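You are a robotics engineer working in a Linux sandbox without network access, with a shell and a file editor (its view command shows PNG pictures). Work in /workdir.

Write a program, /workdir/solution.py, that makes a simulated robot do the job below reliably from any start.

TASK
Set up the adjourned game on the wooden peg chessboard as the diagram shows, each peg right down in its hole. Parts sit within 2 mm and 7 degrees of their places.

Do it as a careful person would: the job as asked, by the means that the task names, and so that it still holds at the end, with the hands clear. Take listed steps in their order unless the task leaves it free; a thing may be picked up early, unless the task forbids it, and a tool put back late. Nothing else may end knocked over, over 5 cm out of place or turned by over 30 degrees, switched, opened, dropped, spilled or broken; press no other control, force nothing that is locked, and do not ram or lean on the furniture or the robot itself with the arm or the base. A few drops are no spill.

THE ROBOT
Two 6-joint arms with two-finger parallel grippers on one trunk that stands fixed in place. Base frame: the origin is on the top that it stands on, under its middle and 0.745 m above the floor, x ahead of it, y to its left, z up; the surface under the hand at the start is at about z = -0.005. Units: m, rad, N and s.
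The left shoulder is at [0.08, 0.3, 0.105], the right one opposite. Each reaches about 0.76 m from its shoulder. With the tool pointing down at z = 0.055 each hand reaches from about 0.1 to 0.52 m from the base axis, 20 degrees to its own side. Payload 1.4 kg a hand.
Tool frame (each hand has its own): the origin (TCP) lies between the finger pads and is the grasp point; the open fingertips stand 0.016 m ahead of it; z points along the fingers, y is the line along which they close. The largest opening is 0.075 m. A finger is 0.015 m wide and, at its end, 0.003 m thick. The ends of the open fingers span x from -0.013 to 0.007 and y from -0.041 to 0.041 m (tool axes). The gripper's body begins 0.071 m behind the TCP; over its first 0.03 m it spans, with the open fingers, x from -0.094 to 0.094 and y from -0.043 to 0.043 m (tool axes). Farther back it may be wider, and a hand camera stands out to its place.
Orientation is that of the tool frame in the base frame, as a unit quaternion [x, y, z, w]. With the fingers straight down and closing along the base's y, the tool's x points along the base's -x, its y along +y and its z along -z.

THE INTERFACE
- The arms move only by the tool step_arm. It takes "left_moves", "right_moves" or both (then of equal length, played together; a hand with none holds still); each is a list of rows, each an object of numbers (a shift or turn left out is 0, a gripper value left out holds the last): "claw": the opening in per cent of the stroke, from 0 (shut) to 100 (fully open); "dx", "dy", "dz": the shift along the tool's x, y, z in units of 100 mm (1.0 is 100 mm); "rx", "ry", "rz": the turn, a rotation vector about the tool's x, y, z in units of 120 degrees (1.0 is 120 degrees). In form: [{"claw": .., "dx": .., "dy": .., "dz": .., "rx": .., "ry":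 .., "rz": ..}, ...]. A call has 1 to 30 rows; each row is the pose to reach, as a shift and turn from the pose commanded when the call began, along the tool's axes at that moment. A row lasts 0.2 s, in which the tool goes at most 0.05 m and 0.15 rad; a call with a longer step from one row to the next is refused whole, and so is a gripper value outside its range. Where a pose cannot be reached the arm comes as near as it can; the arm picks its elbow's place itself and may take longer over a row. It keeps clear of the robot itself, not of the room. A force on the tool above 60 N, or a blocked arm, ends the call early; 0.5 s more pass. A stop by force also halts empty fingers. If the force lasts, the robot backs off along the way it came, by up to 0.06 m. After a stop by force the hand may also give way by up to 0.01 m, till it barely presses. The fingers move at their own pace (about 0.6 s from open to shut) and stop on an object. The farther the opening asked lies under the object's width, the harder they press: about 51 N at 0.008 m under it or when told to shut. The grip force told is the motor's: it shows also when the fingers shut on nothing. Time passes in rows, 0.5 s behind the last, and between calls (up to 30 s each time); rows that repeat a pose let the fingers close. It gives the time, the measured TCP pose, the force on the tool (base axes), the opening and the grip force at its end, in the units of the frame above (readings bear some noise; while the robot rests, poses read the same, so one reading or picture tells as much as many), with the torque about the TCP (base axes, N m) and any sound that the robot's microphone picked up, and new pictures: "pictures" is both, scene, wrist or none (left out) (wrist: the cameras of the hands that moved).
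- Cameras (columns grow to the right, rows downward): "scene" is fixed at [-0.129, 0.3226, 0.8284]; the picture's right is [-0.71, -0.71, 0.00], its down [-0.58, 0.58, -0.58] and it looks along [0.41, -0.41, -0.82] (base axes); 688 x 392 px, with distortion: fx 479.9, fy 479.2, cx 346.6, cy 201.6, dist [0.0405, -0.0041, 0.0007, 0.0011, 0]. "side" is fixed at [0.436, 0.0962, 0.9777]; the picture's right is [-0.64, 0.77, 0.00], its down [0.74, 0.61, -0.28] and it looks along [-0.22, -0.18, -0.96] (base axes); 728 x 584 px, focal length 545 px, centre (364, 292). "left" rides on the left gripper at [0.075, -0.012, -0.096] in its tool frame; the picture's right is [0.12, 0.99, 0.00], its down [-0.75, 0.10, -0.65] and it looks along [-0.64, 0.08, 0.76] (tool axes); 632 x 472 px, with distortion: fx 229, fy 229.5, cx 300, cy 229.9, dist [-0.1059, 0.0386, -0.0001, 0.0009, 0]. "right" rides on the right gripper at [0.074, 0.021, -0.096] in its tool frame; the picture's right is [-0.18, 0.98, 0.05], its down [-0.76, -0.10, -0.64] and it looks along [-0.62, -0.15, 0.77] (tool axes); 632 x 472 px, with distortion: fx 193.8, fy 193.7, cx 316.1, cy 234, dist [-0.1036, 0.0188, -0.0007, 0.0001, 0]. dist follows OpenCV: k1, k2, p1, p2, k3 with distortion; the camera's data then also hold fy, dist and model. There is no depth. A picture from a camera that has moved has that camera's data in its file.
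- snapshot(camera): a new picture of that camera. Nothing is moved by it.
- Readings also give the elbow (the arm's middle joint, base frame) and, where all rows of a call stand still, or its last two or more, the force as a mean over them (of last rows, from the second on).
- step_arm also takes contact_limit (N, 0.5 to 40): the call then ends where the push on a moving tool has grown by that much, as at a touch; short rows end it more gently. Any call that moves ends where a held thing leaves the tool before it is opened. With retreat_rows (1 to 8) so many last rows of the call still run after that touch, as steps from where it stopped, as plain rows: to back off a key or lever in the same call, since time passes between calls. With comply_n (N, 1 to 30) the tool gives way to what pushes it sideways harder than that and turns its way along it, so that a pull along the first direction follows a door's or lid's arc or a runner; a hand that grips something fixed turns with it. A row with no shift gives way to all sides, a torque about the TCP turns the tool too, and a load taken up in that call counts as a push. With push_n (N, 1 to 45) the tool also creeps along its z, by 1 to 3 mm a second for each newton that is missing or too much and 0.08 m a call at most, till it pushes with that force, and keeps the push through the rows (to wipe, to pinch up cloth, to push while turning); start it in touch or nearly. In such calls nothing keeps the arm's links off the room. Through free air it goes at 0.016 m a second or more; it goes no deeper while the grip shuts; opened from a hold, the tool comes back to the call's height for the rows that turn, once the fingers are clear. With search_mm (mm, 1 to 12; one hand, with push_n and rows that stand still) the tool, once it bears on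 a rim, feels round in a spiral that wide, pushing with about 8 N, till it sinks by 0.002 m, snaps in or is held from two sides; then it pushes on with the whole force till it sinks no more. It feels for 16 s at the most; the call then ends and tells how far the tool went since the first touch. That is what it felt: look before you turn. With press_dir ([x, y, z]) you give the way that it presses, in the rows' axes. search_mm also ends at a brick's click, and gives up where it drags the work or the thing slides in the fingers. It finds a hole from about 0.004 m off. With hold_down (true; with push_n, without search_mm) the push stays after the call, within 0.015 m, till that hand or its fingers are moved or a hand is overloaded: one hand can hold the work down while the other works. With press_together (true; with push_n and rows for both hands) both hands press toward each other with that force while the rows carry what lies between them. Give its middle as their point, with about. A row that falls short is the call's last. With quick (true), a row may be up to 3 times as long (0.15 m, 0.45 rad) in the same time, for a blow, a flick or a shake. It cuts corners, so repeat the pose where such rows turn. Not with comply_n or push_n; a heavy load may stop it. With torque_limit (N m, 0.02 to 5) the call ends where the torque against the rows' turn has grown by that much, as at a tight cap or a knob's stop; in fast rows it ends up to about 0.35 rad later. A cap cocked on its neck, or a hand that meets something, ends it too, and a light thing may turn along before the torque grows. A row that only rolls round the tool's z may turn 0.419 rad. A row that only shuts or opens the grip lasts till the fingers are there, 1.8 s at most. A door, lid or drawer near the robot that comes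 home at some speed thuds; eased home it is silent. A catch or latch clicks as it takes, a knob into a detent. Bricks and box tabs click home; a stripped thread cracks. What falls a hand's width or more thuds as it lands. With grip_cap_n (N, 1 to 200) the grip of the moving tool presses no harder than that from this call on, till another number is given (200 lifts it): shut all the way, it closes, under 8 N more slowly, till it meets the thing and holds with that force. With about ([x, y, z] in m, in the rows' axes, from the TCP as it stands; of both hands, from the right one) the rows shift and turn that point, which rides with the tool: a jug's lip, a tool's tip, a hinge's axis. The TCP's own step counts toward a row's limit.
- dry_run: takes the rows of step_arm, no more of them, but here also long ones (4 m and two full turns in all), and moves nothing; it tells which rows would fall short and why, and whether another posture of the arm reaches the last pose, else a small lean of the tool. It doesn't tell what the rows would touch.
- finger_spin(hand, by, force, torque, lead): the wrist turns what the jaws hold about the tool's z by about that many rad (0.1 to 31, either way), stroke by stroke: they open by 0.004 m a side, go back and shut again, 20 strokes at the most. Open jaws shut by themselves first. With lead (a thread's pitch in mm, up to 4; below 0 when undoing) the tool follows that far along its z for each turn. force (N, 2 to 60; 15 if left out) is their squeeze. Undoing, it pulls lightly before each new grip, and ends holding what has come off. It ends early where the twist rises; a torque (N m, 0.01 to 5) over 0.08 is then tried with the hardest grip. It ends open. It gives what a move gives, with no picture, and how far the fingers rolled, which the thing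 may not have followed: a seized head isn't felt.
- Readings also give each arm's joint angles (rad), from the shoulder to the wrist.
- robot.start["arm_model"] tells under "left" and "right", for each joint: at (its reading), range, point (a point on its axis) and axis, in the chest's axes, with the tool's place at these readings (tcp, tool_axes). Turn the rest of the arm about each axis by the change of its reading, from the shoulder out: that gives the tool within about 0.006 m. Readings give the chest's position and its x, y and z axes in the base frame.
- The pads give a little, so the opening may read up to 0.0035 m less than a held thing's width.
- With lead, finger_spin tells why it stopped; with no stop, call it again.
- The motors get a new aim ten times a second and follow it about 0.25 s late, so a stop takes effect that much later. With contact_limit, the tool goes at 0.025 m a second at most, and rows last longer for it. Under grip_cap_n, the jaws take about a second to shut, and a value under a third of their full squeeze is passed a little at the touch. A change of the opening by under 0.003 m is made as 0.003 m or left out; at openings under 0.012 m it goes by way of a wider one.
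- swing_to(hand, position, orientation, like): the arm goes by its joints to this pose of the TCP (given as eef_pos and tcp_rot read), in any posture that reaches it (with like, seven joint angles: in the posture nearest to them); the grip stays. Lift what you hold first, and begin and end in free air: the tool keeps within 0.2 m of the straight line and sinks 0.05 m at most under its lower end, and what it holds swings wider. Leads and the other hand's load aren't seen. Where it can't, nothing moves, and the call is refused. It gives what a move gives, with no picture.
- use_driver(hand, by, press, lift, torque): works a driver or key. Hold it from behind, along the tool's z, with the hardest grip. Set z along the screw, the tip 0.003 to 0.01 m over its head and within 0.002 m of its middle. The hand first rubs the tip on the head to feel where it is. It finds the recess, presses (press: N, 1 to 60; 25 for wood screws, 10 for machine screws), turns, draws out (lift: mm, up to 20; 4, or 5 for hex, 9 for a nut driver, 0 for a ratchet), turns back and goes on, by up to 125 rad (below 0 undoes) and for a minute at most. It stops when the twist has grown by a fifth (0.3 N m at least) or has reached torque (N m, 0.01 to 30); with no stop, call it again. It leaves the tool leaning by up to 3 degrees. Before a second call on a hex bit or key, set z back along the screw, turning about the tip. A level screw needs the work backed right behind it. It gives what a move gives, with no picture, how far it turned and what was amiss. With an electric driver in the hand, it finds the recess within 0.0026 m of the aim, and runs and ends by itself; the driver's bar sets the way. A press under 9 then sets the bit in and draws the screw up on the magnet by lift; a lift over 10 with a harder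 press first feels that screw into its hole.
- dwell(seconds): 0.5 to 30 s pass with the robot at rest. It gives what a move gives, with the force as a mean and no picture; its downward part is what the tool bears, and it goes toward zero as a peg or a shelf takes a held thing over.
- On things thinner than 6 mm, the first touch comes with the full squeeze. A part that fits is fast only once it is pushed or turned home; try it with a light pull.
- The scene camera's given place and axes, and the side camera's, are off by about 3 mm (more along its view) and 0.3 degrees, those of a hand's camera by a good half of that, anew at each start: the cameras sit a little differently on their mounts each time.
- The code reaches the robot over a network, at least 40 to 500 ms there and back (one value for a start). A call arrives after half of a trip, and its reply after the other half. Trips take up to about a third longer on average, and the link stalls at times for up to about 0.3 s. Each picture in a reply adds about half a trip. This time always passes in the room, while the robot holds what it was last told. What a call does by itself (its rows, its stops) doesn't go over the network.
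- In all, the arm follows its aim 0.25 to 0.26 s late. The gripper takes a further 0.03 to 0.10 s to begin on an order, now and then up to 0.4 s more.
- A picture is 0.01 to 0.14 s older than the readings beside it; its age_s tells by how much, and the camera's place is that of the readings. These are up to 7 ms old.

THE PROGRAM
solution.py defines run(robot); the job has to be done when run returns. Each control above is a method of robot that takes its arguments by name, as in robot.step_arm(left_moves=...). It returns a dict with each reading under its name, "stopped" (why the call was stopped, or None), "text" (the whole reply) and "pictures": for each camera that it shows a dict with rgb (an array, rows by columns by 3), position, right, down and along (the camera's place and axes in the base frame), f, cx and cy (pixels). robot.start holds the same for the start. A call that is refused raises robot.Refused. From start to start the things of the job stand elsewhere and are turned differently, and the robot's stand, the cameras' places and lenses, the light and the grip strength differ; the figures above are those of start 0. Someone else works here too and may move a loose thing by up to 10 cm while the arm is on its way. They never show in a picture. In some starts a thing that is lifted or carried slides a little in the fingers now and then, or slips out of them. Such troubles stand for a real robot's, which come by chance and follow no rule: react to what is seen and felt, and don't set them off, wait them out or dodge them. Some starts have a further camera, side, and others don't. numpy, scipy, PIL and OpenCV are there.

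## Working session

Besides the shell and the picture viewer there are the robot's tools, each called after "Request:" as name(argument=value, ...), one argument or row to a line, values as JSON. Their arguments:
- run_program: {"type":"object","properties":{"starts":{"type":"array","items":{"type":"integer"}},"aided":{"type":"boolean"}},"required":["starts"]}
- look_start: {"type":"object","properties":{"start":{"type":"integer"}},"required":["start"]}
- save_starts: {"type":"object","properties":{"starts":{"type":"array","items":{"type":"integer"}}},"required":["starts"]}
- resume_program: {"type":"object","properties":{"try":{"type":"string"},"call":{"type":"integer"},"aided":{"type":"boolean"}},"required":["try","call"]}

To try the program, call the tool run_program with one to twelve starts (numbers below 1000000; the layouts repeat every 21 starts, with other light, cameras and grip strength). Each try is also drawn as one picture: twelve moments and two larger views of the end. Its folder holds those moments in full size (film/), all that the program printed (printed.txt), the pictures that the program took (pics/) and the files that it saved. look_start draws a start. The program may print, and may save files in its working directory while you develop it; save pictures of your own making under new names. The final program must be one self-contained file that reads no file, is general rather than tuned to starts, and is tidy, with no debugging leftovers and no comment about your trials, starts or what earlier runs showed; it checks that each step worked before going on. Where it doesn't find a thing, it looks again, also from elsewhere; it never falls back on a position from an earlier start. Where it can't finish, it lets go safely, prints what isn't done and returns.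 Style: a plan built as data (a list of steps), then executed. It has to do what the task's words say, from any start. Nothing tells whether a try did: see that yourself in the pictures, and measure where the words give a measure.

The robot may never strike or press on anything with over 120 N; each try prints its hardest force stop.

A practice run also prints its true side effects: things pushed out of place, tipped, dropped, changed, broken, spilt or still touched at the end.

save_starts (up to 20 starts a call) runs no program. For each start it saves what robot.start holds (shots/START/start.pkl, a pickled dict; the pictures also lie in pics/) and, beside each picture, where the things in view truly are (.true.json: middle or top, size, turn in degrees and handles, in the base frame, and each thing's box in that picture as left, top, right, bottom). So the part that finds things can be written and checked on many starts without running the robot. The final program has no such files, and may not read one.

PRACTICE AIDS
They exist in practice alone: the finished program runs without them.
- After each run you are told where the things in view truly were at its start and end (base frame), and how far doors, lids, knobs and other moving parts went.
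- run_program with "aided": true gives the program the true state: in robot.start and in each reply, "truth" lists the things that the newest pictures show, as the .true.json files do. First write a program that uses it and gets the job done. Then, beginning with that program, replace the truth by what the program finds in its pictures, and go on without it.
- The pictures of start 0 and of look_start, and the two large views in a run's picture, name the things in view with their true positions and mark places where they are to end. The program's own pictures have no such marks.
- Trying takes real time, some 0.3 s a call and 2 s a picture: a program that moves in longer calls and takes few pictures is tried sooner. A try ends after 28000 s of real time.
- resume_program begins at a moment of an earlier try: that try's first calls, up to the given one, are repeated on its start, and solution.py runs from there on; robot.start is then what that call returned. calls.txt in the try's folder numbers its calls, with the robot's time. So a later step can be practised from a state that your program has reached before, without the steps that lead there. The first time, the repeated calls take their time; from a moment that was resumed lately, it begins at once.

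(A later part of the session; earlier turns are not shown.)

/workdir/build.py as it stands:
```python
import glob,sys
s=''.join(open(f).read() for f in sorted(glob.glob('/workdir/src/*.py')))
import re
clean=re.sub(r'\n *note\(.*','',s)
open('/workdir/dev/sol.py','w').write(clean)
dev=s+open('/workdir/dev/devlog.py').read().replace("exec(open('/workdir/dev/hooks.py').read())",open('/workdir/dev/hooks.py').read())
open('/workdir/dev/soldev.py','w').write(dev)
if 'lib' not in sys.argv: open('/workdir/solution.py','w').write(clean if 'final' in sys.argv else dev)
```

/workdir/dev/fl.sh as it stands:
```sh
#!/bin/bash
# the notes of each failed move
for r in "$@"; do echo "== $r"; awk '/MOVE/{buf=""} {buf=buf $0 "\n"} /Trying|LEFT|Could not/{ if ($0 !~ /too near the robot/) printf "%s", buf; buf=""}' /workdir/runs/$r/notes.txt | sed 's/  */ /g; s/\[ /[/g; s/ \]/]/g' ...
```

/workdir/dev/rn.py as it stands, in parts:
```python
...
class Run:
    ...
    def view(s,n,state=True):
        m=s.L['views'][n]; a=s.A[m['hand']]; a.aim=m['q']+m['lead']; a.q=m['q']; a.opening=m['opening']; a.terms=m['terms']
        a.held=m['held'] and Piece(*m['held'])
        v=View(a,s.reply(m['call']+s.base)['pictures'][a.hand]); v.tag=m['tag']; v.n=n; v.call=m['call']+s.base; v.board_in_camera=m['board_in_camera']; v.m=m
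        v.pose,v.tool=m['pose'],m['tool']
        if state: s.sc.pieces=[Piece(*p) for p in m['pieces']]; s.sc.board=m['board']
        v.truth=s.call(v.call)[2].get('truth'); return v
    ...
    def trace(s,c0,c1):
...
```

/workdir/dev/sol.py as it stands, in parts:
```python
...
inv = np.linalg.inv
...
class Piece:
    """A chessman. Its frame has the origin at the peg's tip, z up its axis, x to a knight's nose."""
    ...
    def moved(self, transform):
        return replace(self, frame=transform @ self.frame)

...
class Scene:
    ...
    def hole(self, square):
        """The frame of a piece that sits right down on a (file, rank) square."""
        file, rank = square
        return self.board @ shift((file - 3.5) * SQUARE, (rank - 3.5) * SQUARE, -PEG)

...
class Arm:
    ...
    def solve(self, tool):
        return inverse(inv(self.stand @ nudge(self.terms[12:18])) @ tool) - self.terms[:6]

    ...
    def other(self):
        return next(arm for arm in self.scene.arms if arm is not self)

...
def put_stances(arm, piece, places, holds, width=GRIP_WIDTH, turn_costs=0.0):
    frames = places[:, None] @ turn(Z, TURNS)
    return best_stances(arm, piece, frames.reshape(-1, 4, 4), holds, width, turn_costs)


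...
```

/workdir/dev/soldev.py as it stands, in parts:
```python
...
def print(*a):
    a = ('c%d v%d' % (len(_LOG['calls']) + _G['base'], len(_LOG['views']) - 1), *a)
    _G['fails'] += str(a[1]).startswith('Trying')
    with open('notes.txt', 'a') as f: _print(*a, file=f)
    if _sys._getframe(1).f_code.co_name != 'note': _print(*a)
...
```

Request:
run_program(
  starts=[4,10,12,13,15,16,18,19],
  aided=true,
)

```text
start 4: the program ran to its end; ended at 1467 s after 1053 calls; force stops 0; side effects: none; picture: runs/021_start4/film.png
truly, at the start (base frame, m): wooden peg chessboard middle [0.325, -0.088, 0.011], turned -93.0 degrees; cream peg king middle [0.409, 0.133, 0.008], turned -21.0 degrees; cream peg queen middle [0.141, 0.032, 0.008], turned -66.0 degrees; cream peg rook middle [0.19, 0.165, 0.022], turned -170.0 degrees; cream peg bishop middle [0.315, 0.191, 0.026], turned 0.0 degrees; cream peg knight middle [0.475, 0.183, 0.024], turned -9.0 degrees; cream peg pawn middle [0.123, -0.03, 0.019], turned 65.0 degrees; cream peg pawn middle [0.528, 0.194, 0.019], turned 115.0 degrees; cream peg pawn middle [0.168, -0.062, 0.019], turned 40.0 degrees; red peg king middle [0.135, -0.15, 0.008], turned -84.0 degrees; red peg queen middle [0.203, -0.358, 0.008], turned -4.0 degrees; red peg rook middle [0.259, -0.386, 0.022], turned -77.0 degrees; red peg bishop middle [0.47, -0.253, 0.026], turned -18.0 degrees; red peg knight middle [0.34, -0.404, 0.024], turned -152.0 degrees; red peg pawn middle [0.418, -0.243, 0.019], turned -56.0 degrees; red peg pawn middle [0.138, -0.222, 0.019], turned 159.0 degrees
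truly, at the end (base frame, m): wooden peg chessboard middle [0.325, -0.088, 0.011], turned -93.0 degrees; cream peg king middle [0.23, -0.148, 0.045], turned 158.0 degrees; cream peg queen middle [0.287, -0.073, 0.041], turned 43.0 degrees; cream peg rook middle [0.233, -0.096, 0.035], turned -144.0 degrees; cream peg bishop middle [0.29, -0.021, 0.039], turned 49.0 degrees; cream peg knight middle [0.337, -0.102, 0.037], turned -92.0 degrees; cream peg pawn middle [0.258, -0.124, 0.032], turned 44.0 degrees; cream peg pawn middle [0.317, 0.003, 0.032], turned 2.0 degrees; cream peg pawn middle [0.281, -0.177, 0.032], turned -43.0 degrees; red peg king middle [0.411, -0.184, 0.045], turned 128.0 degrees; red peg queen middle [0.392, -0.052, 0.041], turned 37.0 degrees; red peg rook middle [0.414, -0.132, 0.035], turned -71.0 degrees; red peg bishop middle [0.34, -0.05, 0.039], turned 10.0 degrees; red peg knight middle [0.362, -0.129, 0.037], turned -94.0 degrees; red peg pawn middle [0.387, -0.156, 0.032], turned -146.0 degrees; red peg pawn middle [0.369, 0.001, 0.032], turned 124.0 degrees
c1053 v137 The position is set up
c1053 v137 real 1621 cpu 204 MB 698

start 10: the program ran to its end; ended at 1919 s after 1088 calls; force stops 0; side effects: none; picture: runs/021_start10/film.png
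truly, at the start (base frame, m): wooden peg chessboard middle [0.354, -0.082, 0.003], turned -91.0 degrees; cream peg king middle [0.431, 0.083, 0.0], turned -63.0 degrees; cream peg queen middle [0.421, 0.255, 0.001], turned 119.0 degrees; cream peg rook middle [0.433, 0.145, 0.001], turned -80.0 degrees; cream peg bishop middle [0.117, 0.048, 0.018], turned -178.0 degrees; cream peg knight middle [0.152, 0.044, 0.016], turned 2.0 degrees; cream peg pawn middle [0.391, 0.201, 0.012], turned 31.0 degrees; cream peg pawn middle [0.285, 0.195, 0.012], turned 118.0 degrees; cream peg pawn middle [0.081, 0.101, 0.012], turned 126.0 degrees; red peg king middle [0.177, -0.098, 0.0], turned 168.0 degrees; red peg queen middle [0.312, -0.363, 0.001], turned -146.0 degrees; red peg rook middle [0.16, -0.235, 0.015], turned 86.0 degrees; red peg bishop middle [0.523, -0.333, 0.018], turned -114.0 degrees; red peg knight middle [0.466, -0.376, 0.016], turned -83.0 degrees; red peg pawn middle [0.388, -0.398, 0.012], turned -110.0 degrees; red peg pawn middle [0.355, -0.244, 0.017], turned 7.0 degrees
truly, at the end (base frame, m): wooden peg chessboard middle [0.354, -0.082, 0.003], turned -91.0 degrees; cream peg king middle [0.263, -0.146, 0.037], turned -135.0 degrees; cream peg queen middle [0.315, -0.068, 0.034], turned 14.0 degrees; cream peg rook middle [0.263, -0.094, 0.028], turned -74.0 degrees; cream peg bishop middle [0.316, -0.016, 0.031], turned -101.0 degrees; cream peg knight middle [0.367, -0.095, 0.029], turned -91.0 degrees; cream peg pawn middle [0.342, 0.01, 0.025], turned 109.0 degrees; cream peg pawn middle [0.314, -0.173, 0.025], turned 176.0 degrees; cream peg pawn middle [0.289, -0.12, 0.025], turned -170.0 degrees; red peg king middle [0.444, -0.174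, 0.037], turned 75.0 degrees; red peg queen middle [0.42, -0.044, 0.034], turned 139.0 degrees; red peg rook middle [0.444, -0.121, 0.028], turned 170.0 degrees; red peg bishop middle [0.368, -0.043, 0.031], turned -10.0 degrees; red peg knight middle [0.393, -0.121, 0.029], turned -91.0 degrees; red peg pawn middle [0.418, -0.147, 0.025], turned -143.0 degrees; red peg pawn middle [0.394, 0.009, 0.025], turned -69.0 degrees
c892 v119 Trying anew: the cream king cannot be put down as it is held
c1088 v146 The position is set up
c1088 v146 real 1980 cpu 217 MB 916

start 12: the program ran to its end; ended at 2206 s after 1194 calls; force stops 0; side effects: none; picture: runs/021_start12/film.png
truly, at the start (base frame, m): wooden peg chessboard middle [0.344, 0.005, 0.008], turned -91.0 degrees; cream peg king middle [0.127, 0.228, 0.005], turned 150.0 degrees; cream peg queen middle [0.434, 0.16, 0.005], turned -21.0 degrees; cream peg rook middle [0.093, 0.104, 0.019], turned -59.0 degrees; cream peg bishop middle [0.48, 0.248, 0.022], turned -173.0 degrees; cream peg knight middle [0.427, 0.244, 0.02], turned 37.0 degrees; cream peg pawn middle [0.2, 0.223, 0.016], turned 11.0 degrees; cream peg pawn middle [0.143, 0.024, 0.016], turned 18.0 degrees; cream peg pawn middle [0.183, -0.112, 0.016], turned -24.0 degrees; red peg king middle [0.275, -0.269, 0.005], turned 78.0 degrees; red peg queen middle [0.468, -0.213, 0.005], turned -132.0 degrees; red peg rook middle [0.394, -0.337, 0.019], turned 28.0 degrees; red peg bishop middle [0.137, -0.13, 0.022], turned -77.0 degrees; red peg knight middle [0.427, -0.139, 0.02], turned 156.0 degrees; red peg pawn middle [0.16, -0.18, 0.016], turned 62.0 degrees; red peg pawn middle [0.363, -0.276, 0.016], turned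 127.0 degrees
truly, at the end (base frame, m): wooden peg chessboard middle [0.344, 0.005, 0.008], turned -91.0 degrees; cream peg king middle [0.253, -0.059, 0.042], turned -6.0 degrees; cream peg queen middle [0.305, 0.019, 0.038], turned 167.0 degrees; cream peg rook middle [0.253, -0.007, 0.032], turned -73.0 degrees; cream peg bishop middle [0.306, 0.07, 0.035], turned 138.0 degrees; cream peg knight middle [0.357, -0.008, 0.033], turned -91.0 degrees; cream peg pawn middle [0.333, 0.097, 0.029], turned 3.0 degrees; cream peg pawn middle [0.279, -0.033, 0.029], turned 136.0 degrees; cream peg pawn middle [0.305, -0.085, 0.029], turned -101.0 degrees; red peg king middle [0.434, -0.087, 0.042], turned -97.0 degrees; red peg queen middle [0.41, 0.044, 0.038], turned -88.0 degrees; red peg rook middle [0.435, -0.035, 0.032], turned 26.0 degrees; red peg bishop middle [0.358, 0.044, 0.035], turned -51.0 degrees; red peg knight middle [0.383, -0.035, 0.033], turned -91.0 degrees; red peg pawn middle [0.356, -0.086, 0.029], turned 175.0 degrees; red peg pawn middle [0.409, -0.061, 0.029], turned -101.0 degrees
c91 v22 Leaving out a viewpoint: no free way for the right arm
c172 v38 Trying anew: the cream pawn does not show where it was put
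c384 v63 Trying anew: the red pawn slipped from the fingers
c645 v89 Trying anew: the cream bishop does not show where it was put
c822 v112 Trying anew: the red queen cannot be put down as it is held
c960 v130 Trying anew: stopped in row 5 (left hand): the held thing left the tool; the commanded pose is now the measured one
c963 v130 Freeing the left hand: the cream king slipped from the fingers
c1194 v165 The position is set up
c1194 v165 real 2266 cpu 260 MB 1032

start 13: the program ran to its end; ended at 1527 s after 1092 calls; force stops 0; side effects: none; picture: runs/021_start13/film.png
truly, at the start (base frame, m): wooden peg chessboard middle [0.338, -0.057, 0.004], turned -91.0 degrees; cream peg king middle [0.313, 0.073, 0.013], turned -18.0 degrees; cream peg queen middle [0.169, -0.009, 0.001], turned -11.0 degrees; cream peg rook middle [0.122, -0.061, 0.015], turned 46.0 degrees; cream peg bishop middle [0.513, 0.168, 0.019], turned -102.0 degrees; cream peg knight middle [0.47, 0.187, 0.017], turned 98.0 degrees; cream peg pawn middle [0.209, 0.116, 0.012], turned -51.0 degrees; cream peg pawn middle [0.197, 0.205, 0.012], turned -129.0 degrees; cream peg pawn middle [0.142, 0.083, 0.012], turned 62.0 degrees; red peg king middle [0.296, -0.356, 0.001], turned -67.0 degrees; red peg queen middle [0.263, -0.301, 0.001], turned -57.0 degrees; red peg rook middle [0.491, -0.162, 0.015], turned -180.0 degrees; red peg bishop middle [0.429, -0.324, 0.019], turned -5.0 degrees; red peg knight middle [0.089, -0.119, 0.017], turned 48.0 degrees; red peg pawn middle [0.463, -0.253, 0.012], turned -151.0 degrees; red peg pawn middle [0.487, -0.3, 0.012], turned 136.0 degrees
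truly, at the end (base frame, m): wooden peg chessboard middle [0.338, -0.057, 0.004], turned -91.0 degrees; cream peg king middle [0.246, -0.12, 0.038], turned 33.0 degrees; cream peg queen middle [0.299, -0.043, 0.034], turned 85.0 degrees; cream peg rook middle [0.246, -0.068, 0.028], turned 34.0 degrees; cream peg bishop middle [0.3, 0.009, 0.032], turned -71.0 degrees; cream peg knight middle [0.351, -0.07, 0.03], turned -91.0 degrees; cream peg pawn middle [0.272, -0.095, 0.025], turned -32.0 degrees; cream peg pawn middle [0.326, 0.034, 0.025], turned -81.0 degrees; cream peg pawn middle [0.297, -0.147, 0.025], turned 63.0 degrees; red peg king middle [0.427, -0.15, 0.038], turned -17.0 degrees; red peg queen middle [0.403, -0.019, 0.034], turned 172.0 degrees; red peg rook middle [0.428, -0.097, 0.028], turned -169.0 degrees; red peg bishop middle [0.352, -0.018, 0.032], turned 29.0 degrees; red peg knight middle [0.376, -0.096, 0.03], turned -92.0 degrees; red peg pawn middle [0.378, 0.034, 0.025], turned -112.0 degrees; red peg pawn middle [0.401, -0.123, 0.025], turned 163.0 degrees
c89 v23 Leaving out a viewpoint: no free way for the left arm
c101 v26 Leaving out a viewpoint: no free way for the right arm
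c505 v68 Planning anew: the cream knight is turned otherwise than it looked
c1092 v135 The position is set up
c1092 v135 real 1769 cpu 217 MB 1157

start 15: the program ran to its end; ended at 1988 s after 1097 calls; force stops 0; side effects: none; picture: runs/021_start15/film.png
truly, at the start (base frame, m): wooden peg chessboard middle [0.33, -0.041, 0.008], turned -85.0 degrees; cream peg king middle [0.202, 0.127, 0.005], turned 14.0 degrees; cream peg queen middle [0.402, 0.125, 0.006], turned 153.0 degrees; cream peg rook middle [0.443, 0.234, 0.02], turned -21.0 degrees; cream peg bishop middle [0.151, 0.138, 0.023], turned -49.0 degrees; cream peg knight middle [0.322, 0.215, 0.021], turned 153.0 degrees; cream peg pawn middle [0.363, 0.26, 0.017], turned -112.0 degrees; cream peg pawn middle [0.449, 0.137, 0.017], turned 104.0 degrees; cream peg pawn middle [0.156, -0.02, 0.017], turned -73.0 degrees; red peg king middle [0.464, -0.2, 0.005], turned 11.0 degrees; red peg queen middle [0.226, -0.256, 0.006], turned 52.0 degrees; red peg rook middle [0.509, -0.258, 0.02], turned 101.0 degrees; red peg bishop middle [0.155, -0.117, 0.023], turned -31.0 degrees; red peg knight middle [0.218, -0.301, 0.021], turned -95.0 degrees; red peg pawn middle [0.108, -0.083, 0.017], turned 101.0 degrees; red peg pawn middle [0.355, -0.335, 0.017], turned 19.0 degrees
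truly, at the end (base frame, m): wooden peg chessboard middle [0.33, -0.041, 0.008], turned -85.0 degrees; cream peg king middle [0.245, -0.113, 0.042], turned 5.0 degrees; cream peg queen middle [0.29, -0.031, 0.039], turned 5.0 degrees; cream peg rook middle [0.24, -0.061, 0.033], turned 31.0 degrees; cream peg bishop middle [0.286, 0.02, 0.036], turned -56.0 degrees; cream peg knight middle [0.344, -0.053, 0.034], turned -86.0 degrees; cream peg pawn middle [0.31, 0.048, 0.03], turned -43.0 degrees; cream peg pawn middle [0.298, -0.135, 0.03], turned -12.0 degrees; cream peg pawn middle [0.268, -0.085, 0.03], turned -155.0 degrees; red peg king middle [0.428, -0.125, 0.042], turned 79.0 degrees; red peg queen middle [0.391, 0.003, 0.039], turned -55.0 degrees; red peg rook middle [0.424, -0.073, 0.033], turned -162.0 degrees; red peg bishop middle [0.34, -0.001, 0.036], turned -68.0 degrees; red peg knight middle [0.372, -0.077, 0.034], turned 94.0 degrees; red peg pawn middle [0.361, 0.052, 0.03], turned 154.0 degrees; red peg pawn middle [0.35, -0.131, 0.03], turned -132.0 degrees
c245 v43 Trying anew: the cream pawn does not show where it was
c694 v92 Planning anew: the red knight is turned otherwise than it looked
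c1097 v137 The position is set up
c1097 v137 real 2059 cpu 194 MB 690

start 16: the program ran to its end; ended at 1850 s after 1168 calls; force stops 0; side effects: none; picture: runs/021_start16/film.png
truly, at the start (base frame, m): wooden peg chessboard middle [0.309, -0.063, 0.009], turned -94.0 degrees; cream peg king middle [0.119, 0.059, 0.006], turned 41.0 degrees; cream peg queen middle [0.243, 0.185, 0.006], turned 89.0 degrees; cream peg rook middle [0.304, 0.196, 0.02], turned -120.0 degrees; cream peg bishop middle [0.195, 0.101, 0.024], turned -157.0 degrees; cream peg knight middle [0.43, 0.179, 0.022], turned -129.0 degrees; cream peg pawn middle [0.066, 0.132, 0.017], turned 1.0 degrees; cream peg pawn middle [0.112, -0.033, 0.017], turned 39.0 degrees; cream peg pawn middle [0.054, 0.077, 0.017], turned 167.0 degrees; red peg king middle [0.141, -0.204, 0.006], turned 93.0 degrees; red peg queen middle [0.149, -0.325, 0.006], turned -114.0 degrees; red peg rook middle [0.1, -0.147, 0.02], turned 161.0 degrees; red peg bishop middle [0.144, -0.161, 0.024], turned 1.0 degrees; red peg knight middle [0.529, -0.232, 0.022], turned 85.0 degrees; red peg pawn middle [0.352, -0.367, 0.017], turned -2.0 degrees; red peg pawn middle [0.282, -0.374, 0.017], turned 42.0 degrees
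truly, at the end (base frame, m): wooden peg chessboard middle [0.31, -0.063, 0.009], turned -94.0 degrees; cream peg king middle [0.214, -0.122, 0.043], turned 42.0 degrees; cream peg queen middle [0.272, -0.047, 0.04], turned 82.0 degrees; cream peg rook middle [0.218, -0.07, 0.033], turned 126.0 degrees; cream peg bishop middle [0.275, 0.004, 0.037], turned -135.0 degrees; cream peg knight middle [0.322, -0.077, 0.035], turned -95.0 degrees; cream peg pawn middle [0.302, 0.029, 0.03], turned 17.0 degrees; cream peg pawn middle [0.265, -0.151, 0.03], turned 92.0 degrees; cream peg pawn middle [0.242, -0.098, 0.03], turned -124.0 degrees; red peg king middle [0.394, -0.16, 0.043], turned 170.0 degrees; red peg queen middle [0.377, -0.029, 0.04], turned -158.0 degrees; red peg rook middle [0.398, -0.108, 0.033], turned -176.0 degrees; red peg bishop middle [0.325, -0.025, 0.037], turned 104.0 degrees; red peg knight middle [0.559, -0.21, 0.006], turned -40.0 degrees; red peg pawn middle [0.37, -0.132, 0.03], turned 140.0 degrees; red peg pawn middle [0.316, -0.155, 0.03], turned 109.0 degrees
c547 v75 Trying anew: the fingers missed the red knight
c765 v100 Trying anew: the red queen slipped from the fingers
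c806 v107 Trying anew: the red queen slipped from the fingers
c1168 v175 Not done: red knight on f6
c1168 v175 real 1918 cpu 263 MB 632

start 18: the program ran to its end; ended at 3209 s after 1843 calls; force stops 0; side effects: none; picture: runs/021_start18/film.png
truly, at the start (base frame, m): wooden peg chessboard middle [0.336, -0.082, 0.003], turned -87.0 degrees; cream peg king middle [0.183, 0.127, 0.0], turned -62.0 degrees; cream peg queen middle [0.465, 0.221, 0.001], turned 43.0 degrees; cream peg rook middle [0.097, 0.052, 0.015], turned -33.0 degrees; cream peg bishop middle [0.13, 0.165, 0.018], turned 62.0 degrees; cream peg knight middle [0.496, 0.109, 0.016], turned -174.0 degrees; cream peg pawn middle [0.168, 0.044, 0.012], turned 38.0 degrees; cream peg pawn middle [0.356, 0.17, 0.012], turned 62.0 degrees; cream peg pawn middle [0.443, 0.087, 0.012], turned -24.0 degrees; red peg king middle [0.322, -0.231, 0.0], turned -93.0 degrees; red peg queen middle [0.144, -0.347, 0.001], turned -33.0 degrees; red peg rook middle [0.203, -0.401, 0.015], turned 124.0 degrees; red peg bishop middle [0.298, -0.405, 0.018], turned -24.0 degrees; red peg knight middle [0.346, -0.39, 0.016], turned 59.0 degrees; red peg pawn middle [0.433, -0.252, 0.012], turned 127.0 degrees; red peg pawn middle [0.441, -0.34, 0.012], turned 67.0 degrees
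truly, at the end (base frame, m): wooden peg chessboard middle [0.336, -0.082, 0.003], turned -87.0 degrees; cream peg king middle [0.249, -0.152, 0.037], turned 143.0 degrees; cream peg queen middle [0.296, -0.072, 0.034], turned 22.0 degrees; cream peg rook middle [0.246, -0.1, 0.028], turned 69.0 degrees; cream peg bishop middle [0.293, -0.02, 0.031], turned 32.0 degrees; cream peg knight middle [0.35, -0.094, 0.029], turned -89.0 degrees; cream peg pawn middle [0.273, -0.125, 0.025], turned 43.0 degrees; cream peg pawn middle [0.318, 0.008, 0.025], turned 145.0 degrees; cream peg pawn middle [0.13, -0.109, 0.0], turned -86.0 degrees; red peg king middle [0.432, -0.168, 0.037], turned -93.0 degrees; red peg queen middle [0.399, -0.04, 0.034], turned 67.0 degrees; red peg rook middle [0.429, -0.116, 0.028], turned -121.0 degrees; red peg bishop middle [0.346, -0.042, 0.031], turned 10.0 degrees; red peg knight middle [0.377, -0.119, 0.029], turned -86.0 degrees; red peg pawn middle [0.404, -0.143, 0.025], turned 153.0 degrees; red peg pawn middle [0.354, -0.172, 0.025], turned 150.0 degrees
c269 v49 Trying anew: the cream pawn cannot be put down as it is held
c1112 v191 Trying anew: the right hand is held off its way
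c1344 v231 Trying anew: the cream king cannot be put down as it is held
c1843 v338 ABORTED; open 1
c1843 v338 real 3601 cpu 1013 MB 918

start 19: the program ran to its end; ended at 2978 s after 1424 calls; force stops 0; side effects: none; picture: runs/021_start19/film.png
truly, at the start (base frame, m): wooden peg chessboard middle [0.318, -0.014, 0.005], turned -94.0 degrees; cream peg king middle [0.537, 0.236, 0.002], turned 108.0 degrees; cream peg queen middle [0.054, 0.169, 0.002], turned -80.0 degrees; cream peg rook middle [0.26, 0.241, 0.016], turned -21.0 degrees; cream peg bishop middle [0.109, 0.005, 0.019], turned -71.0 degrees; cream peg knight middle [0.443, 0.133, 0.017], turned -36.0 degrees; cream peg pawn middle [0.46, 0.274, 0.013], turned 94.0 degrees; cream peg pawn middle [0.136, 0.068, 0.013], turned 0.0 degrees; cream peg pawn middle [0.119, 0.118, 0.013], turned -78.0 degrees; red peg king middle [0.4, -0.182, 0.002], turned 165.0 degrees; red peg queen middle [0.108, -0.152, 0.002], turned -77.0 degrees; red peg rook middle [0.342, -0.349, 0.016], turned 96.0 degrees; red peg bishop middle [0.215, -0.275, 0.019], turned 150.0 degrees; red peg knight middle [0.416, -0.246, 0.017], turned 96.0 degrees; red peg pawn middle [0.137, -0.045, 0.013], turned -122.0 degrees; red peg pawn middle [0.137, -0.21, 0.013], turned -111.0 degrees
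truly, at the end (base frame, m): wooden peg chessboard middle [0.318, -0.014, 0.005], turned -94.0 degrees; cream peg king middle [0.132, 0.07, 0.002], turned 96.0 degrees; cream peg queen middle [0.279, 0.001, 0.035], turned 57.0 degrees; cream peg rook middle [0.226, -0.021, 0.029], turned -32.0 degrees; cream peg bishop middle [0.283, 0.053, 0.032], turned -135.0 degrees; cream peg knight middle [0.33, -0.028, 0.03], turned -94.0 degrees; cream peg pawn middle [0.435, 0.189, 0.002], turned 50.0 degrees; cream peg pawn middle [0.25, -0.049, 0.026], turned 12.0 degrees; cream peg pawn middle [0.311, 0.077, 0.026], turned -112.0 degrees; red peg king middle [0.4, -0.182, 0.002], turned 165.0 degrees; red peg queen middle [0.385, 0.021, 0.035], turned -62.0 degrees; red peg rook middle [0.406, -0.059, 0.029], turned 148.0 degrees; red peg bishop middle [0.334, 0.024, 0.032], turned -144.0 degrees; red peg knight middle [0.354, -0.056, 0.03], turned -93.0 degrees; red peg pawn middle [0.363, 0.074, 0.026], turned -4.0 degrees; red peg pawn middle [0.325, -0.106, 0.026], turned -28.0 degrees
c141 v37 Trying anew: the cream pawn does not show where it was
c447 v102 Trying anew: the red pawn slipped from the fingers
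c1424 v290 ABORTED; open 3
c1424 v290 real 3608 cpu 1263 MB 939
```

```bash
cd /workdir; dev/fl.sh 021_start10 021_start12 021_start16 021_start18 | cut -c1-125
```

```text
== 021_start10
c860 v116 MOVE cream king g1 left cost 12.1 h53 slant-90 pad [-1. 10.] w14 open 22 swing at [427.9 84.7 7.8]
c867 v117 pick cream king score 0.72>0.60 d [0.7 -0.2 0.] err[1.5 -0.3 -0.2] tilt 93/94
c872 v117 grip [0. 0.3 -0.6] 12.6
c877 v118 held score 0.49 dtip [0.1 -0.1 0.] sl -90 w 12.6 err[1.7 1. -1.] tilt 80/81
c886 v118 pushed [0.5 0. -0.1] [0.7 3.6 3.5]
c889 v119 side score 0.64 dtip [-38.6 -0.1 53.3] sl -12 w 12.6 err[-2.5 -1. -0.4] tilt 46/38
c892 v119 Trying anew: the cream king cannot be put down as it is held
== 021_start12
c131 v34 MOVE cream pawn a4 left cost 0.0 h30 slant-10 pad [-1. 7.] w14 open 28 at [204.2 223.7 20.1]
c138 v35 pick cream pawn score 0.61>0.57 d [-0.5 -1. 0.1] err[-0.2 0.8 1.1] tilt 0/0
c143 v35 grip [0.6 0.5 -0.8] 11.3
c149 v36 held score 0.24 dtip [-1.1 1.1 -0.] sl -10 w 11.3 err[0.5 -0.7 -0.1] tilt 1/2
c151 v37 held score 0.19 dtip [-2.6 -1.1 0.] sl -10 w 11.3 err[-3.2 -2.1 -1.1] tilt 1/2
c156 v37 felt -1.3
c166 v37 down (0, 0) 8.6 [-0.4 -0.3 -8.6]
c167 v37 press [-0.7 -1.3 -9.4]
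c172 v38 put cream pawn score 0.61>0.17 d [-1.3 -0.4 0.] err[-1.7 -1.2 0.5] tilt 0/0
c172 v38 Trying anew: the cream pawn does not show where it was put
c351 v60 MOVE red pawn h5 right cost 0.0 h30 slant-10 pad [-1. 7.] w14 open 28 at [164.5 -181.3 18.8]
c356 v61 pick red pawn score 0.62>0.67 d [0.3 -0.7 -0.1] err[-0.7 -0.8 -0.3] tilt 0/0
c361 v61 grip [-1. -0.3 -0.4] 11.3
c367 v62 held score 0.60 dtip [-0.2 -0.3 0.4] sl -10 w 11.3 err[0.9 1.1 -1.7] tilt 1/2
c369 v63 held score 0.62 dtip [0.5 -0.3 -0.2] sl -10 w 11.3 err[0.5 0.1 -1.] tilt 2/1
c374 v63 felt -1.9
c384 v63 Trying anew: the red pawn slipped from the fingers
c598 v85 MOVE cream bishop b3 left cost 0.7 h35 slant-10 pad [-1. 7.] w14 open 28 at [484.4 246.9 26.6]
c605 v86 pick cream bishop score 0.65>0.56 d [0.3 -0.8 -0.] err[1. -2.1 1.6] tilt 1/0
c610 v86 grip [0.1 -0.3 0.3] 12.3
c616 v87 held score 0.28 dtip [1.1 0.2 -0.3] sl -10 w 12.3 err[1. 0.9 0.] tilt 1/0
c618 v88 held score 0.23 dtip [-1. -0.6 0.] sl -10 w 12.3 err[-0. -1. -0.2] tilt 1/1
c623 v88 felt -1.6
c639 v88 down (0, 0) 8.9 [0.5 0.1 -8.9]
c640 v88 press [0.9 0.1 -8.7]
c645 v89 put cream bishop score 0.65>0.13 d [-1. -0.5 -0.] err[-0.9 0.1 1.] tilt 0/0
c645 v89 Trying anew: the cream bishop does not show where it was put
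c790 v109 MOVE red queen c7 right cost 10.4 h51 slant-80 pad [-1. 10.] w14 open 28 swing at [472.5 -214.3 8.4]
c797 v110 pick red queen score 0.62>0.54 d [0.2 -0.3 -0.2] err[-1. -1.7 0.2] tilt 92/93
c802 v110 grip [-1. -0.7 -2.1] 13.9
c807 v111 held score 0.50 dtip [0.6 -1.6 -0.2] sl -80 w 13.9 err[-0.2 0.1 -0.4] tilt 73/72
c816 v111 pushed [-0. -0.1 2.5] [-0.8 -1. 4.5]
c819 v112 side score 0.44 dtip [-39.3 -1.8 41.5] sl -12 w 13.9 err[-0.7 2.7 1.5] tilt 43/34
c822 v112 Trying anew: the red queen cannot be put down as it is held
c933 v128 MOVE cream king g1 left cost 17.5 h53 slant-100 pad [2. 11.] w14 open 28 swing at [130.9 227.8 9.3]
c938 v129 pick cream king score 0.63>0.76 d [-1.3 -0.2 0.1] err[-1.2 1. 1.4] tilt 94/94
c946 v129 grip [-0.5 -0.3 2.2] 12.9
c951 v130 held score 0.59 dtip [0.9 -2.2 -1.4] sl -101 w 12.9 err[0.2 1.9 1.] tilt 90/90
c960 v130 Trying anew: stopped in row 5 (left hand): the held thing left the tool; the commanded pose is now the measured one
== 021_start16
c528 v74 MOVE red knight f6 right cost 14.6 h37 slant-40 pad [-1. 10.] w19 open 33 at [539.6 -226.6 24.3]
c535 v75 pick red knight score 0.40>0.49 d [0.5 -0.4 -0.2] yaw 179 err[1.8 -2. 0.1] tilt 1/0
c546 v75 grip [-2. -1.9 -1.1] 0.0
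c547 v75 Trying anew: the fingers missed the red knight
c569 v81 check red knight score 0.40>0.04 d [0.4 0.2 -3.3] yaw 54 err[-27.8 -24. 13.] tilt 1/97
c569 v81 found 
c578 v84 check red knight score 0.40>0.05 d [0.8 0.1 -5.6] yaw 54 err[-27.4 -24.1 10.7] tilt 2/97
c578 v84 found rkn:0.29/1.00
c578 v84 LEFT red knight [568.8 -203.7 8.3] [0.6 0.8 -0.1]
c747 v99 MOVE red queen c7 right cost 24.0 h12 slant110 pad [-4. 11.] w20 open 34 stopover at [159.1 -326.7 8.7]
c754 v100 pick red queen score 0.47>0.59 d [-0.6 0.3 -0.1] err[-1.8 -0.2 0.6] tilt 94/93
c762 v100 grip [-0.4 0.2 -1.1] 18.9
c765 v100 Trying anew: the red queen slipped from the fingers
c787 v106 MOVE red queen c7 right cost 8.1 h51 slant-70 pad [-1. 10.] w14 open 28 swing at [274.3 -385.6 9.4]
c792 v107 pick red queen score 0.60>0.59 d [-0.8 -0.4 -0.] err[-1.1 -1.3 0.4] tilt 94/93
c803 v107 grip [-0.1 -0.5 0.1] 13.7
c806 v107 Trying anew: the red queen slipped from the fingers
c1008 v141 MOVE red king h8 right cost 6.0 h53 slant-100 pad [-1. 10.] w14 open 28 swing at [149.5 -205.6 7.6]
c1015 v142 pick red king score 0.61>0.63 d [-0. 1.4 -0.3] err[-0.3 1.1 -0.7] tilt 94/94
c1020 v142 grip [-0.3 1.3 -1.8] 12.6
c1025 v143 held score 0.62 dtip [-0.5 1.7 1.1] sl -100 w 12.6 err[0.5 0.6 -0.6] tilt 89/89
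c1034 v143 pushed [1.2 -0.1 0.9] [0. -5. 6.7]
c1037 v144 side score 0.55 dtip [-50.9 -0.6 61.3] sl 0 w 12.6 err[-0.1 -0.1 0.] tilt 49/46
c1044 v145 held score 0.68 dtip [-1.5 -2.8 0.2] sl 1 w 12.2 err[0.1 -0.2 -0.8] tilt 9/9
c1046 v146 held score 0.61 dtip [-0.2 -0.2 0.3] sl 1 w 12.2 err[0.8 -0.5 -1.3] tilt 3/4
c1051 v146 felt -0.9
c1059 v146 down (0, 0) 9.5 [0.3 -0.2 -9.5]
c1060 v146 press [-0.2 0.5 -9.5]
c1065 v147 put red king score 0.61>0.64 d [-1. -1.1 0.] err[-0.5 -1.2 0.] tilt 0/0
c1083 v153 found 
c1083 v153 LEFT red knight [569.2 -203.3 8.] [0.6 0.8 -0.1]
c1105 v159 found 
c1121 v163 found 
c1121 v163 LEFT red knight [569.2 -203.3 8.] [0.6 0.8 -0.1]
c1143 v169 check cream knight score 0.62>0.61 d [-0.2 -0.2 -1.5] yaw -1 err[0. -0. -1.2] tilt 1/0
c1143 v169 found 
c1143 v169 LEFT red knight [569.2 -203.3 8.] [0.6 0.8 -0.1]
== 021_start18
c247 v47 MOVE cream pawn h3 right cost 4.8 h30 slant-30 pad [-1. 7.] w14 open 28 at [451.3 92. 19.3]
c252 v48 pick cream pawn score 0.51>0.47 d [3.6 3.4 0.1] err[3.6 4.8 -0.6] tilt 0/0
c263 v48 grip [-2.7 -0.5 -2.2] 11.3
c269 v49 held score 0.51 dtip [9.5 0.6 -5.7] sl -46 w 11.3 err[-0.1 -0.8 0.2] tilt 17/17
c269 v49 Trying anew: the cream pawn cannot be put down as it is held
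c1088 v190 MOVE red queen c7 right cost 6.1 h51 slant-100 pad [-1. 10.] w14 open 28 swing at [166.4 -146.1 8.2]
c1093 v191 pick red queen score 0.49>0.61 d [1. 1.1 -0.1] err[-0. 0.9 -0.9] tilt 94/93
c1112 v191 Trying anew: the right hand is held off its way
c1306 v228 MOVE cream king g1 left cost 6.8 h53 slant-100 pad [-1. 10.] w14 open 28 swing at [191.7 129.1 8.2]
c1313 v229 pick cream king score 0.48>0.51 d [-0.9 0.2 -0.] err[-0.1 1. 0.1] tilt 93/94
c1324 v229 grip [-0.3 0.1 -1.5] 12.4
c1329 v230 held score 0.49 dtip [1.2 0.2 -1.9] sl -101 w 12.4 err[0.8 1.5 -0.8] tilt 88/87
c1338 v230 pushed [-1.1 -1.3 -1.9] [-2.9 3.4 1.5]
c1341 v231 side score 0.56 dtip [-41.1 -0.2 63.8] sl -11 w 12.4 err[-0.5 -1.5 0.4] tilt 46/38
c1344 v231 Trying anew: the cream king cannot be put down as it is held
```

```bash
cd /workdir; f(){ sed 's/  */ /g; s/\[ /[/g; s/ \]/]/g' | cut -c1-120; }; for s in 18 19; do echo == $s; grep -E "MOVE|found|LEFT|Trying|Planning" runs/021_start$s/notes.txt | grep -v "cost [0-9]\.[0-9] h[0-9]* slant-*[0-3]*0 " | sed 's/pad.*open/open/' | f; done; echo == 15; grep -E "red knight|rkn" -A1 runs/021_start15/notes.txt | f; echo == 13; grep -E "cream knight|ckn" runs/021_start13/notes.txt | f
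```

```text
== 18
c124 v34 found cpa:0.51/0.55 cpa:0.51/0.51 cpa:0.38/0.53 rpa:0.66/0.57 rpa:0.64/0.56 rpa:0.58/0.52 cbi:0.45/0.61 rbi:0.4
c140 v38 found ckn:0.43/0.50 rkn:0.34/1.00
c269 v49 Trying anew: the cream pawn cannot be put down as it is held
c304 v55 found 
c359 v72 found cpa:0.17/1.00
c375 v76 found 
c428 v92 found cpa:0.19/0.02
c445 v96 found cpa:0.17/1.00
c653 v116 MOVE cream knight e5 right cost 8.6 h33 slant-40 open 25 at [505.6 111.8 24.6]
c821 v132 MOVE cream queen d3 left cost 17.5 h51 slant-100 open 28 swing at [472.8 225.4 8.]
c905 v139 MOVE red queen c7 right cost 19.2 h12 slant100 open 34 stopover at [155.1 -346.1 9.5]
c946 v146 found cpa:0.25/1.00
c962 v151 found 
c1014 v167 found cpa:0.23/1.00
c1025 v170 found cpa:0.19/1.00
c1075 v186 found cpa:0.23/0.01
c1088 v190 found cpa:0.20/1.00
c1112 v191 Trying anew: the right hand is held off its way
c1138 v197 found cpa:0.20/1.00
c1150 v201 found 
c1205 v218 found cpa:0.19/0.04
c1216 v221 found cpa:0.29/1.00
c1216 v221 MOVE red queen c7 right cost 8.4 h51 slant-80 open 28 swing at [167. -145.2 8.]
c1344 v231 Trying anew: the cream king cannot be put down as it is held
c1377 v237 found cki:0.56/1.00
c1445 v243 MOVE red king h8 right cost 21.9 h32 slant0 open 75 stopover at [331.6 -228.5 8.4]
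c1487 v250 found 
c1496 v253 found 
c1496 v253 MOVE red king h8 right cost 6.7 h53 slant-90 open 28 swing at [335.4 -396.3 6.6]
c1613 v266 found 
c1622 v269 found cpa:0.20/1.00
c1680 v287 found cpa:0.25/1.00
c1689 v290 found cpa:0.20/0.04
c1744 v307 found cpa:0.22/0.16
c1756 v311 found cpa:0.17/0.02
c1775 v317 found cpa:0.28/0.34
c1787 v321 found cpa:0.17/1.00
c1842 v338 found cpa:0.19/1.00
== 19
c125 v33 found cpa:0.49/0.40 cpa:0.52/0.43 cpa:0.44/0.33 rpa:0.68/0.54 rpa:0.63/0.61 rpa:0.59/0.53 cbi:0.43/0.43 rbi:0.5
c134 v36 found rkn:0.38/1.00
c141 v37 Trying anew: the cream pawn does not show where it was
c163 v43 found 
c172 v46 found cpa:0.22/0.08
c228 v64 found cpa:0.19/0.04
c239 v67 found cpa:0.19/0.04
c292 v84 found cpa:0.22/0.10
c303 v87 found cpa:0.20/1.00
c447 v102 Trying anew: the red pawn slipped from the fingers
c474 v108 found rpa:0.59/1.00
c487 v111 found 
c539 v127 found cpa:0.21/0.11
c555 v131 found cpa:0.19/0.00
c610 v148 found cpa:0.20/0.06
c621 v151 found cpa:0.19/0.05
c930 v179 MOVE cream queen d3 left cost 20.5 h51 slant-90 open 22 swing at [50.6 169. 10.2]
c998 v185 MOVE red queen c7 right cost 17.3 h12 slant90 open 34 stopover at [107.6 -151. 7.4]
c1046 v192 found 
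c1057 v195 found cpa:0.19/0.06
c1110 v212 found cpa:0.23/0.14
c1121 v215 found cpa:0.22/0.13
c1171 v231 found cpa:0.23/0.11
c1185 v235 found cpa:0.20/1.00
c1185 v235 MOVE red queen c7 left cost 6.2 h51 slant-90 open 28 swing at [127.5 13. 7.7]
c1246 v242 MOVE cream king g1 left cost 29.1 h12 slant-110 open 34 stopover at [533. 239.8 7.1]
c1285 v249 found cpa:0.19/1.00
c1296 v252 found 
c1348 v268 found cpa:0.23/0.12
c1359 v271 found cpa:0.19/0.09
c1410 v287 found cpa:0.18/0.01
c1423 v290 found cpa:0.18/0.02
c1423 v290 MOVE cream king g1 right cost 6.3 h53 slant-90 open 28 swing at [128.8 70.8 7.3]
== 15
c124 v33 found cpa:0.66/0.57 cpa:0.59/0.70 cpa:0.58/0.76 rpa:0.76/0.49 rpa:0.73/0.57 rpa:0.69/0.50 cbi:0.60/0.63 rbi:0.7
c124 v33 MOVE cream pawn a4 left cost 0.0 h30 slant-10 pad [-1. 7.] w14 open 28 at [368.3 262.6 20.1]
--
c643 v87 MOVE red knight f6 right cost 4.6 h33 slant-10 pad [-1. 7.] w11 open 25 at [224.7 -300.4 22.]
c648 v88 pick red knight score 0.51>0.63 d [0.2 -1.4 -0.1] yaw -10 err[0.3 -3.1 -2.1] tilt 1/0
c653 v88 grip [-0.4 -0.3 0.2] 8.7
--
c688 v91 put red knight score 0.51>0.61 d [-0.4 -0.8 -0.] yaw 10 err[-0.2 -0.2 -0.5] tilt 0/0
c688 v91 MOVE red knight f6 right cost 1.5 h33 slant0 pad [-1. 7.] w11 open 25 at [379.3 -74.4 36.5]
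c693 v92 pick red knight score 0.51>0.60 d [0.2 0.4 -0.] yaw 10 err[0.4 1. -0.5] tilt 0/0
c694 v92 Planning anew: the red knight is turned otherwise than it looked
c694 v92 MOVE red knight f6 right cost 2.9 h37 slant-10 pad [-1. 10.] w11 open 25 at [379.5 -74. 36.5]
c699 v93 pick red knight score 0.51>0.62 d [0. -1.1 0.] yaw 10 err[0.5 -0.1 -0.5] tilt 0/0
c704 v93 grip [0.9 0.4 -1.6] 8.7
--
c742 v96 put red knight score 0.51>0.63 d [-0. 0.6 0.] yaw 179 err[0.2 1.2 -0.5] tilt 0/0
c742 v96 MOVE cream bishop b3 left cost 0.0 h35 slant-10 pad [-1. 7.] w14 open 28 at [157.3 140.5 26.1]
== 13
c116 v31 found cpa:0.62/0.59 cpa:0.51/0.53 cpa:0.54/0.55 rpa:0.73/0.57 rpa:0.64/0.61 rpa:0.64/0.65 cbi:0.54/0.68 rbi:0.6
c497 v67 MOVE cream knight e5 left cost 4.5 h33 slant-10 pad [-1. 7.] w11 open 25 at [465.7 191.7 23.7]
c504 v68 pick cream knight score 0.59>0.48 d [-0.7 0.8 -0.1] yaw -171 err[-1.7 1.4 -0.5] tilt 1/0
c505 v68 Planning anew: the cream knight is turned otherwise than it looked
c505 v68 MOVE cream knight e5 left cost 4.5 h33 slant-10 pad [-1. 7.] w11 open 25 at [465.1 192.5 23.5]
c510 v69 pick cream knight score 0.59>0.53 d [-0. 0.2 -0.] yaw -171 err[-1.7 1.6 -0.5] tilt 1/0
c544 v72 put cream knight score 0.59>0.63 d [-0.2 -0.5 0.] yaw 0 err[-0.4 -0.8 -0.5] tilt 0/0
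```

```bash
cd /workdir/dev && python ../build.py lib && cat > a.py <<'E'
from rn import *
for r,n,sq,c in (('021_start10',119,(6,0),892),('021_start12',112,(2,6),822),('021_start18',231,(6,0),1344),('021_start18',49,(7,2),269)):
    R=Run(r); v=R.view(n); sc=R.sc; a=v.arm if v.arm.held else v.arm.other
    tool,op=v.m['holder']; a.held=Piece(*v.m['fit']).moved(inv(tool)); a.opening=op; a.q=a.aim=a.solve(tool); a.other.q=a.other.aim=a.other.rest
    R.trace(c-3,c+3)
    put,=put_stances(a,None,sc.hole(sq)[None],[inv(a.held.frame)],op+.002); print(r,a.hand,'cost',put.cost,a.held.frame[:3].round(3).tolist())
E
python a.py
```

```text
889 snap right
890 step_ l 2 p [251   0 186] q [-65   3 179  81 -71  45] lag [  2 -13   8 -11 -11  11] F [ 2 -1 -1] w12 
891 step_ r 20 p [ 229 -353  206] q [-30 -31 176 149  -1   1] lag [ -1   8 -10   8   8 -10] F [-1  1 -1] w0 
892 swing r 0 p [ 229 -353  206] q [-30 -31 176 149  -1   1] lag [ -1   8 -10   8   8 -12] F [ 0  0 -1] w0 
893 swing r 0 p [ 229 -353  206] q [-30 -31 176 149  -1   1] lag [-1 -2  0  0  2 -1] F [0 0 0] w0 
894 step_ r 1 p [ 229 -353  206] q [-30 -31 176 149  -1   1] lag [-2 -1  0  0  2  0] F [1 0 0] w0 
895 swing l 0 p [251   0 186] q [-65   3 179  81 -70  45] lag [ 1 -1  1 -1 -2  2] F [1 0 0] w12 
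021_start10 left cost inf [[-0.979, 0.027, -0.204, 0.013], [0.028, 1.0, -0.002, -0.0], [0.204, -0.007, -0.979, 0.063]]
819 snap left
820 step_ r 2 p [253  -1 187] q [ 65   3 178  85  70 -45] lag [  3 -14   9 -10   8  -4] F [1 0 0] w13 
821 step_ l 20 p [235 356 203] q [ 29 -31 176 150   1  -1] lag [  6   7 -10   4  -9   7] F [-1 -2 -1] w0 
822 swing l 0 p [235 357 202] q [ 30 -30 176 150   1  -1] lag [  3   3 -10   4 -10   7] F [ 0  0 -1] w0 
823 swing l 0 p [235 357 203] q [ 30 -30 176 150   1  -1] lag [ 1  2 -1  1 -2  1] F [1 1 0] w0 
824 step_ l 1 p [236 357 203] q [ 29 -30 176 150   1  -1] lag [ 2  2 -1  1 -2  0] F [0 0 0] w0 
825 swing r 0 p [253  -1 187] q [ 65   3 178  85  70 -45] lag [ 1  0 -2  1  0  1] F [0 0 0] w13 
021_start12 right cost inf [[-0.97, -0.135, -0.202, 0.01], [-0.149, 0.987, 0.055, -0.003], [0.192, 0.084, -0.978, 0.058]]
1341 snap right
1342 step_ l 2 p [247   2 188] q [-63   1 182  86 -78  46] lag [  2   8 -11  -5  -8   4] F [-2  0 -1] w12 
1343 step_ r 19 p [ 242 -359  207] q [-30 -31 176 149  -1   1] lag [ -5   8 -14  15  10  -6] F [ 0  0 -1] w0 
1344 swing r 0 p [ 242 -359  207] q [-30 -31 176 149  -1   1] lag [ -4   8 -14  15  10  -6] F [ 0  1 -1] w0 
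1345 swing r 0 p [ 242 -359  207] q [-29 -31 176 148  -1   1] lag [-2  0 -1  0  2  0] F [1 0 1] w0 
1346 step_ r 1 p [ 242 -359  207] q [-29 -31 176 148  -1   1] lag [-2  0 -1  0  2  0] F [0 0 0] w0 
1347 swing l 0 p [247   2 188] q [-63   1 182  86 -78  46] lag [ 1  1 -2  1  0 -1] F [0 1 0] w12 
021_start18 left cost inf [[-0.982, -0.0, -0.189, 0.011], [0.001, 1.0, -0.007, 0.0], [0.189, -0.007, -0.982, 0.061]]
266 step_ r 14 p [ 317 -176  123] q [ 28  -3 190 120  51 124] lag [ -7 -13   7  15   8   9] F [1 0 0] w11 
267 swing r 0 p [ 317 -177  124] q [ 28  -3 190 121  51 124] lag [ -6 -10   9  10   8   7] F [1 0 0] w11 
268 dry_run every row is in reach
269 snap right
270 swing l 0 p [242 361 211] q [ 30 -29 174 149  -1   1] lag [ 3 -1  0  0  0 -1] F [ 0  1 -1] w27 
271 step_ l 1 p [242 361 211] q [ 30 -29 174 149  -1   1] lag [2 0 0 0 0 0] F [-1  0  1] w27 
272 swing r 0 p [ 317 -176  124] q [ 28  -3 190 121  51 124] lag [ 0 -3  4 -2 -1 -2] F [0 0 0] w11 
021_start18 right cost inf [[-0.693, 0.003, -0.72, 0.021], [0.039, 0.999, -0.033, 0.001], [0.719, -0.051, -0.693, 0.025]]
```

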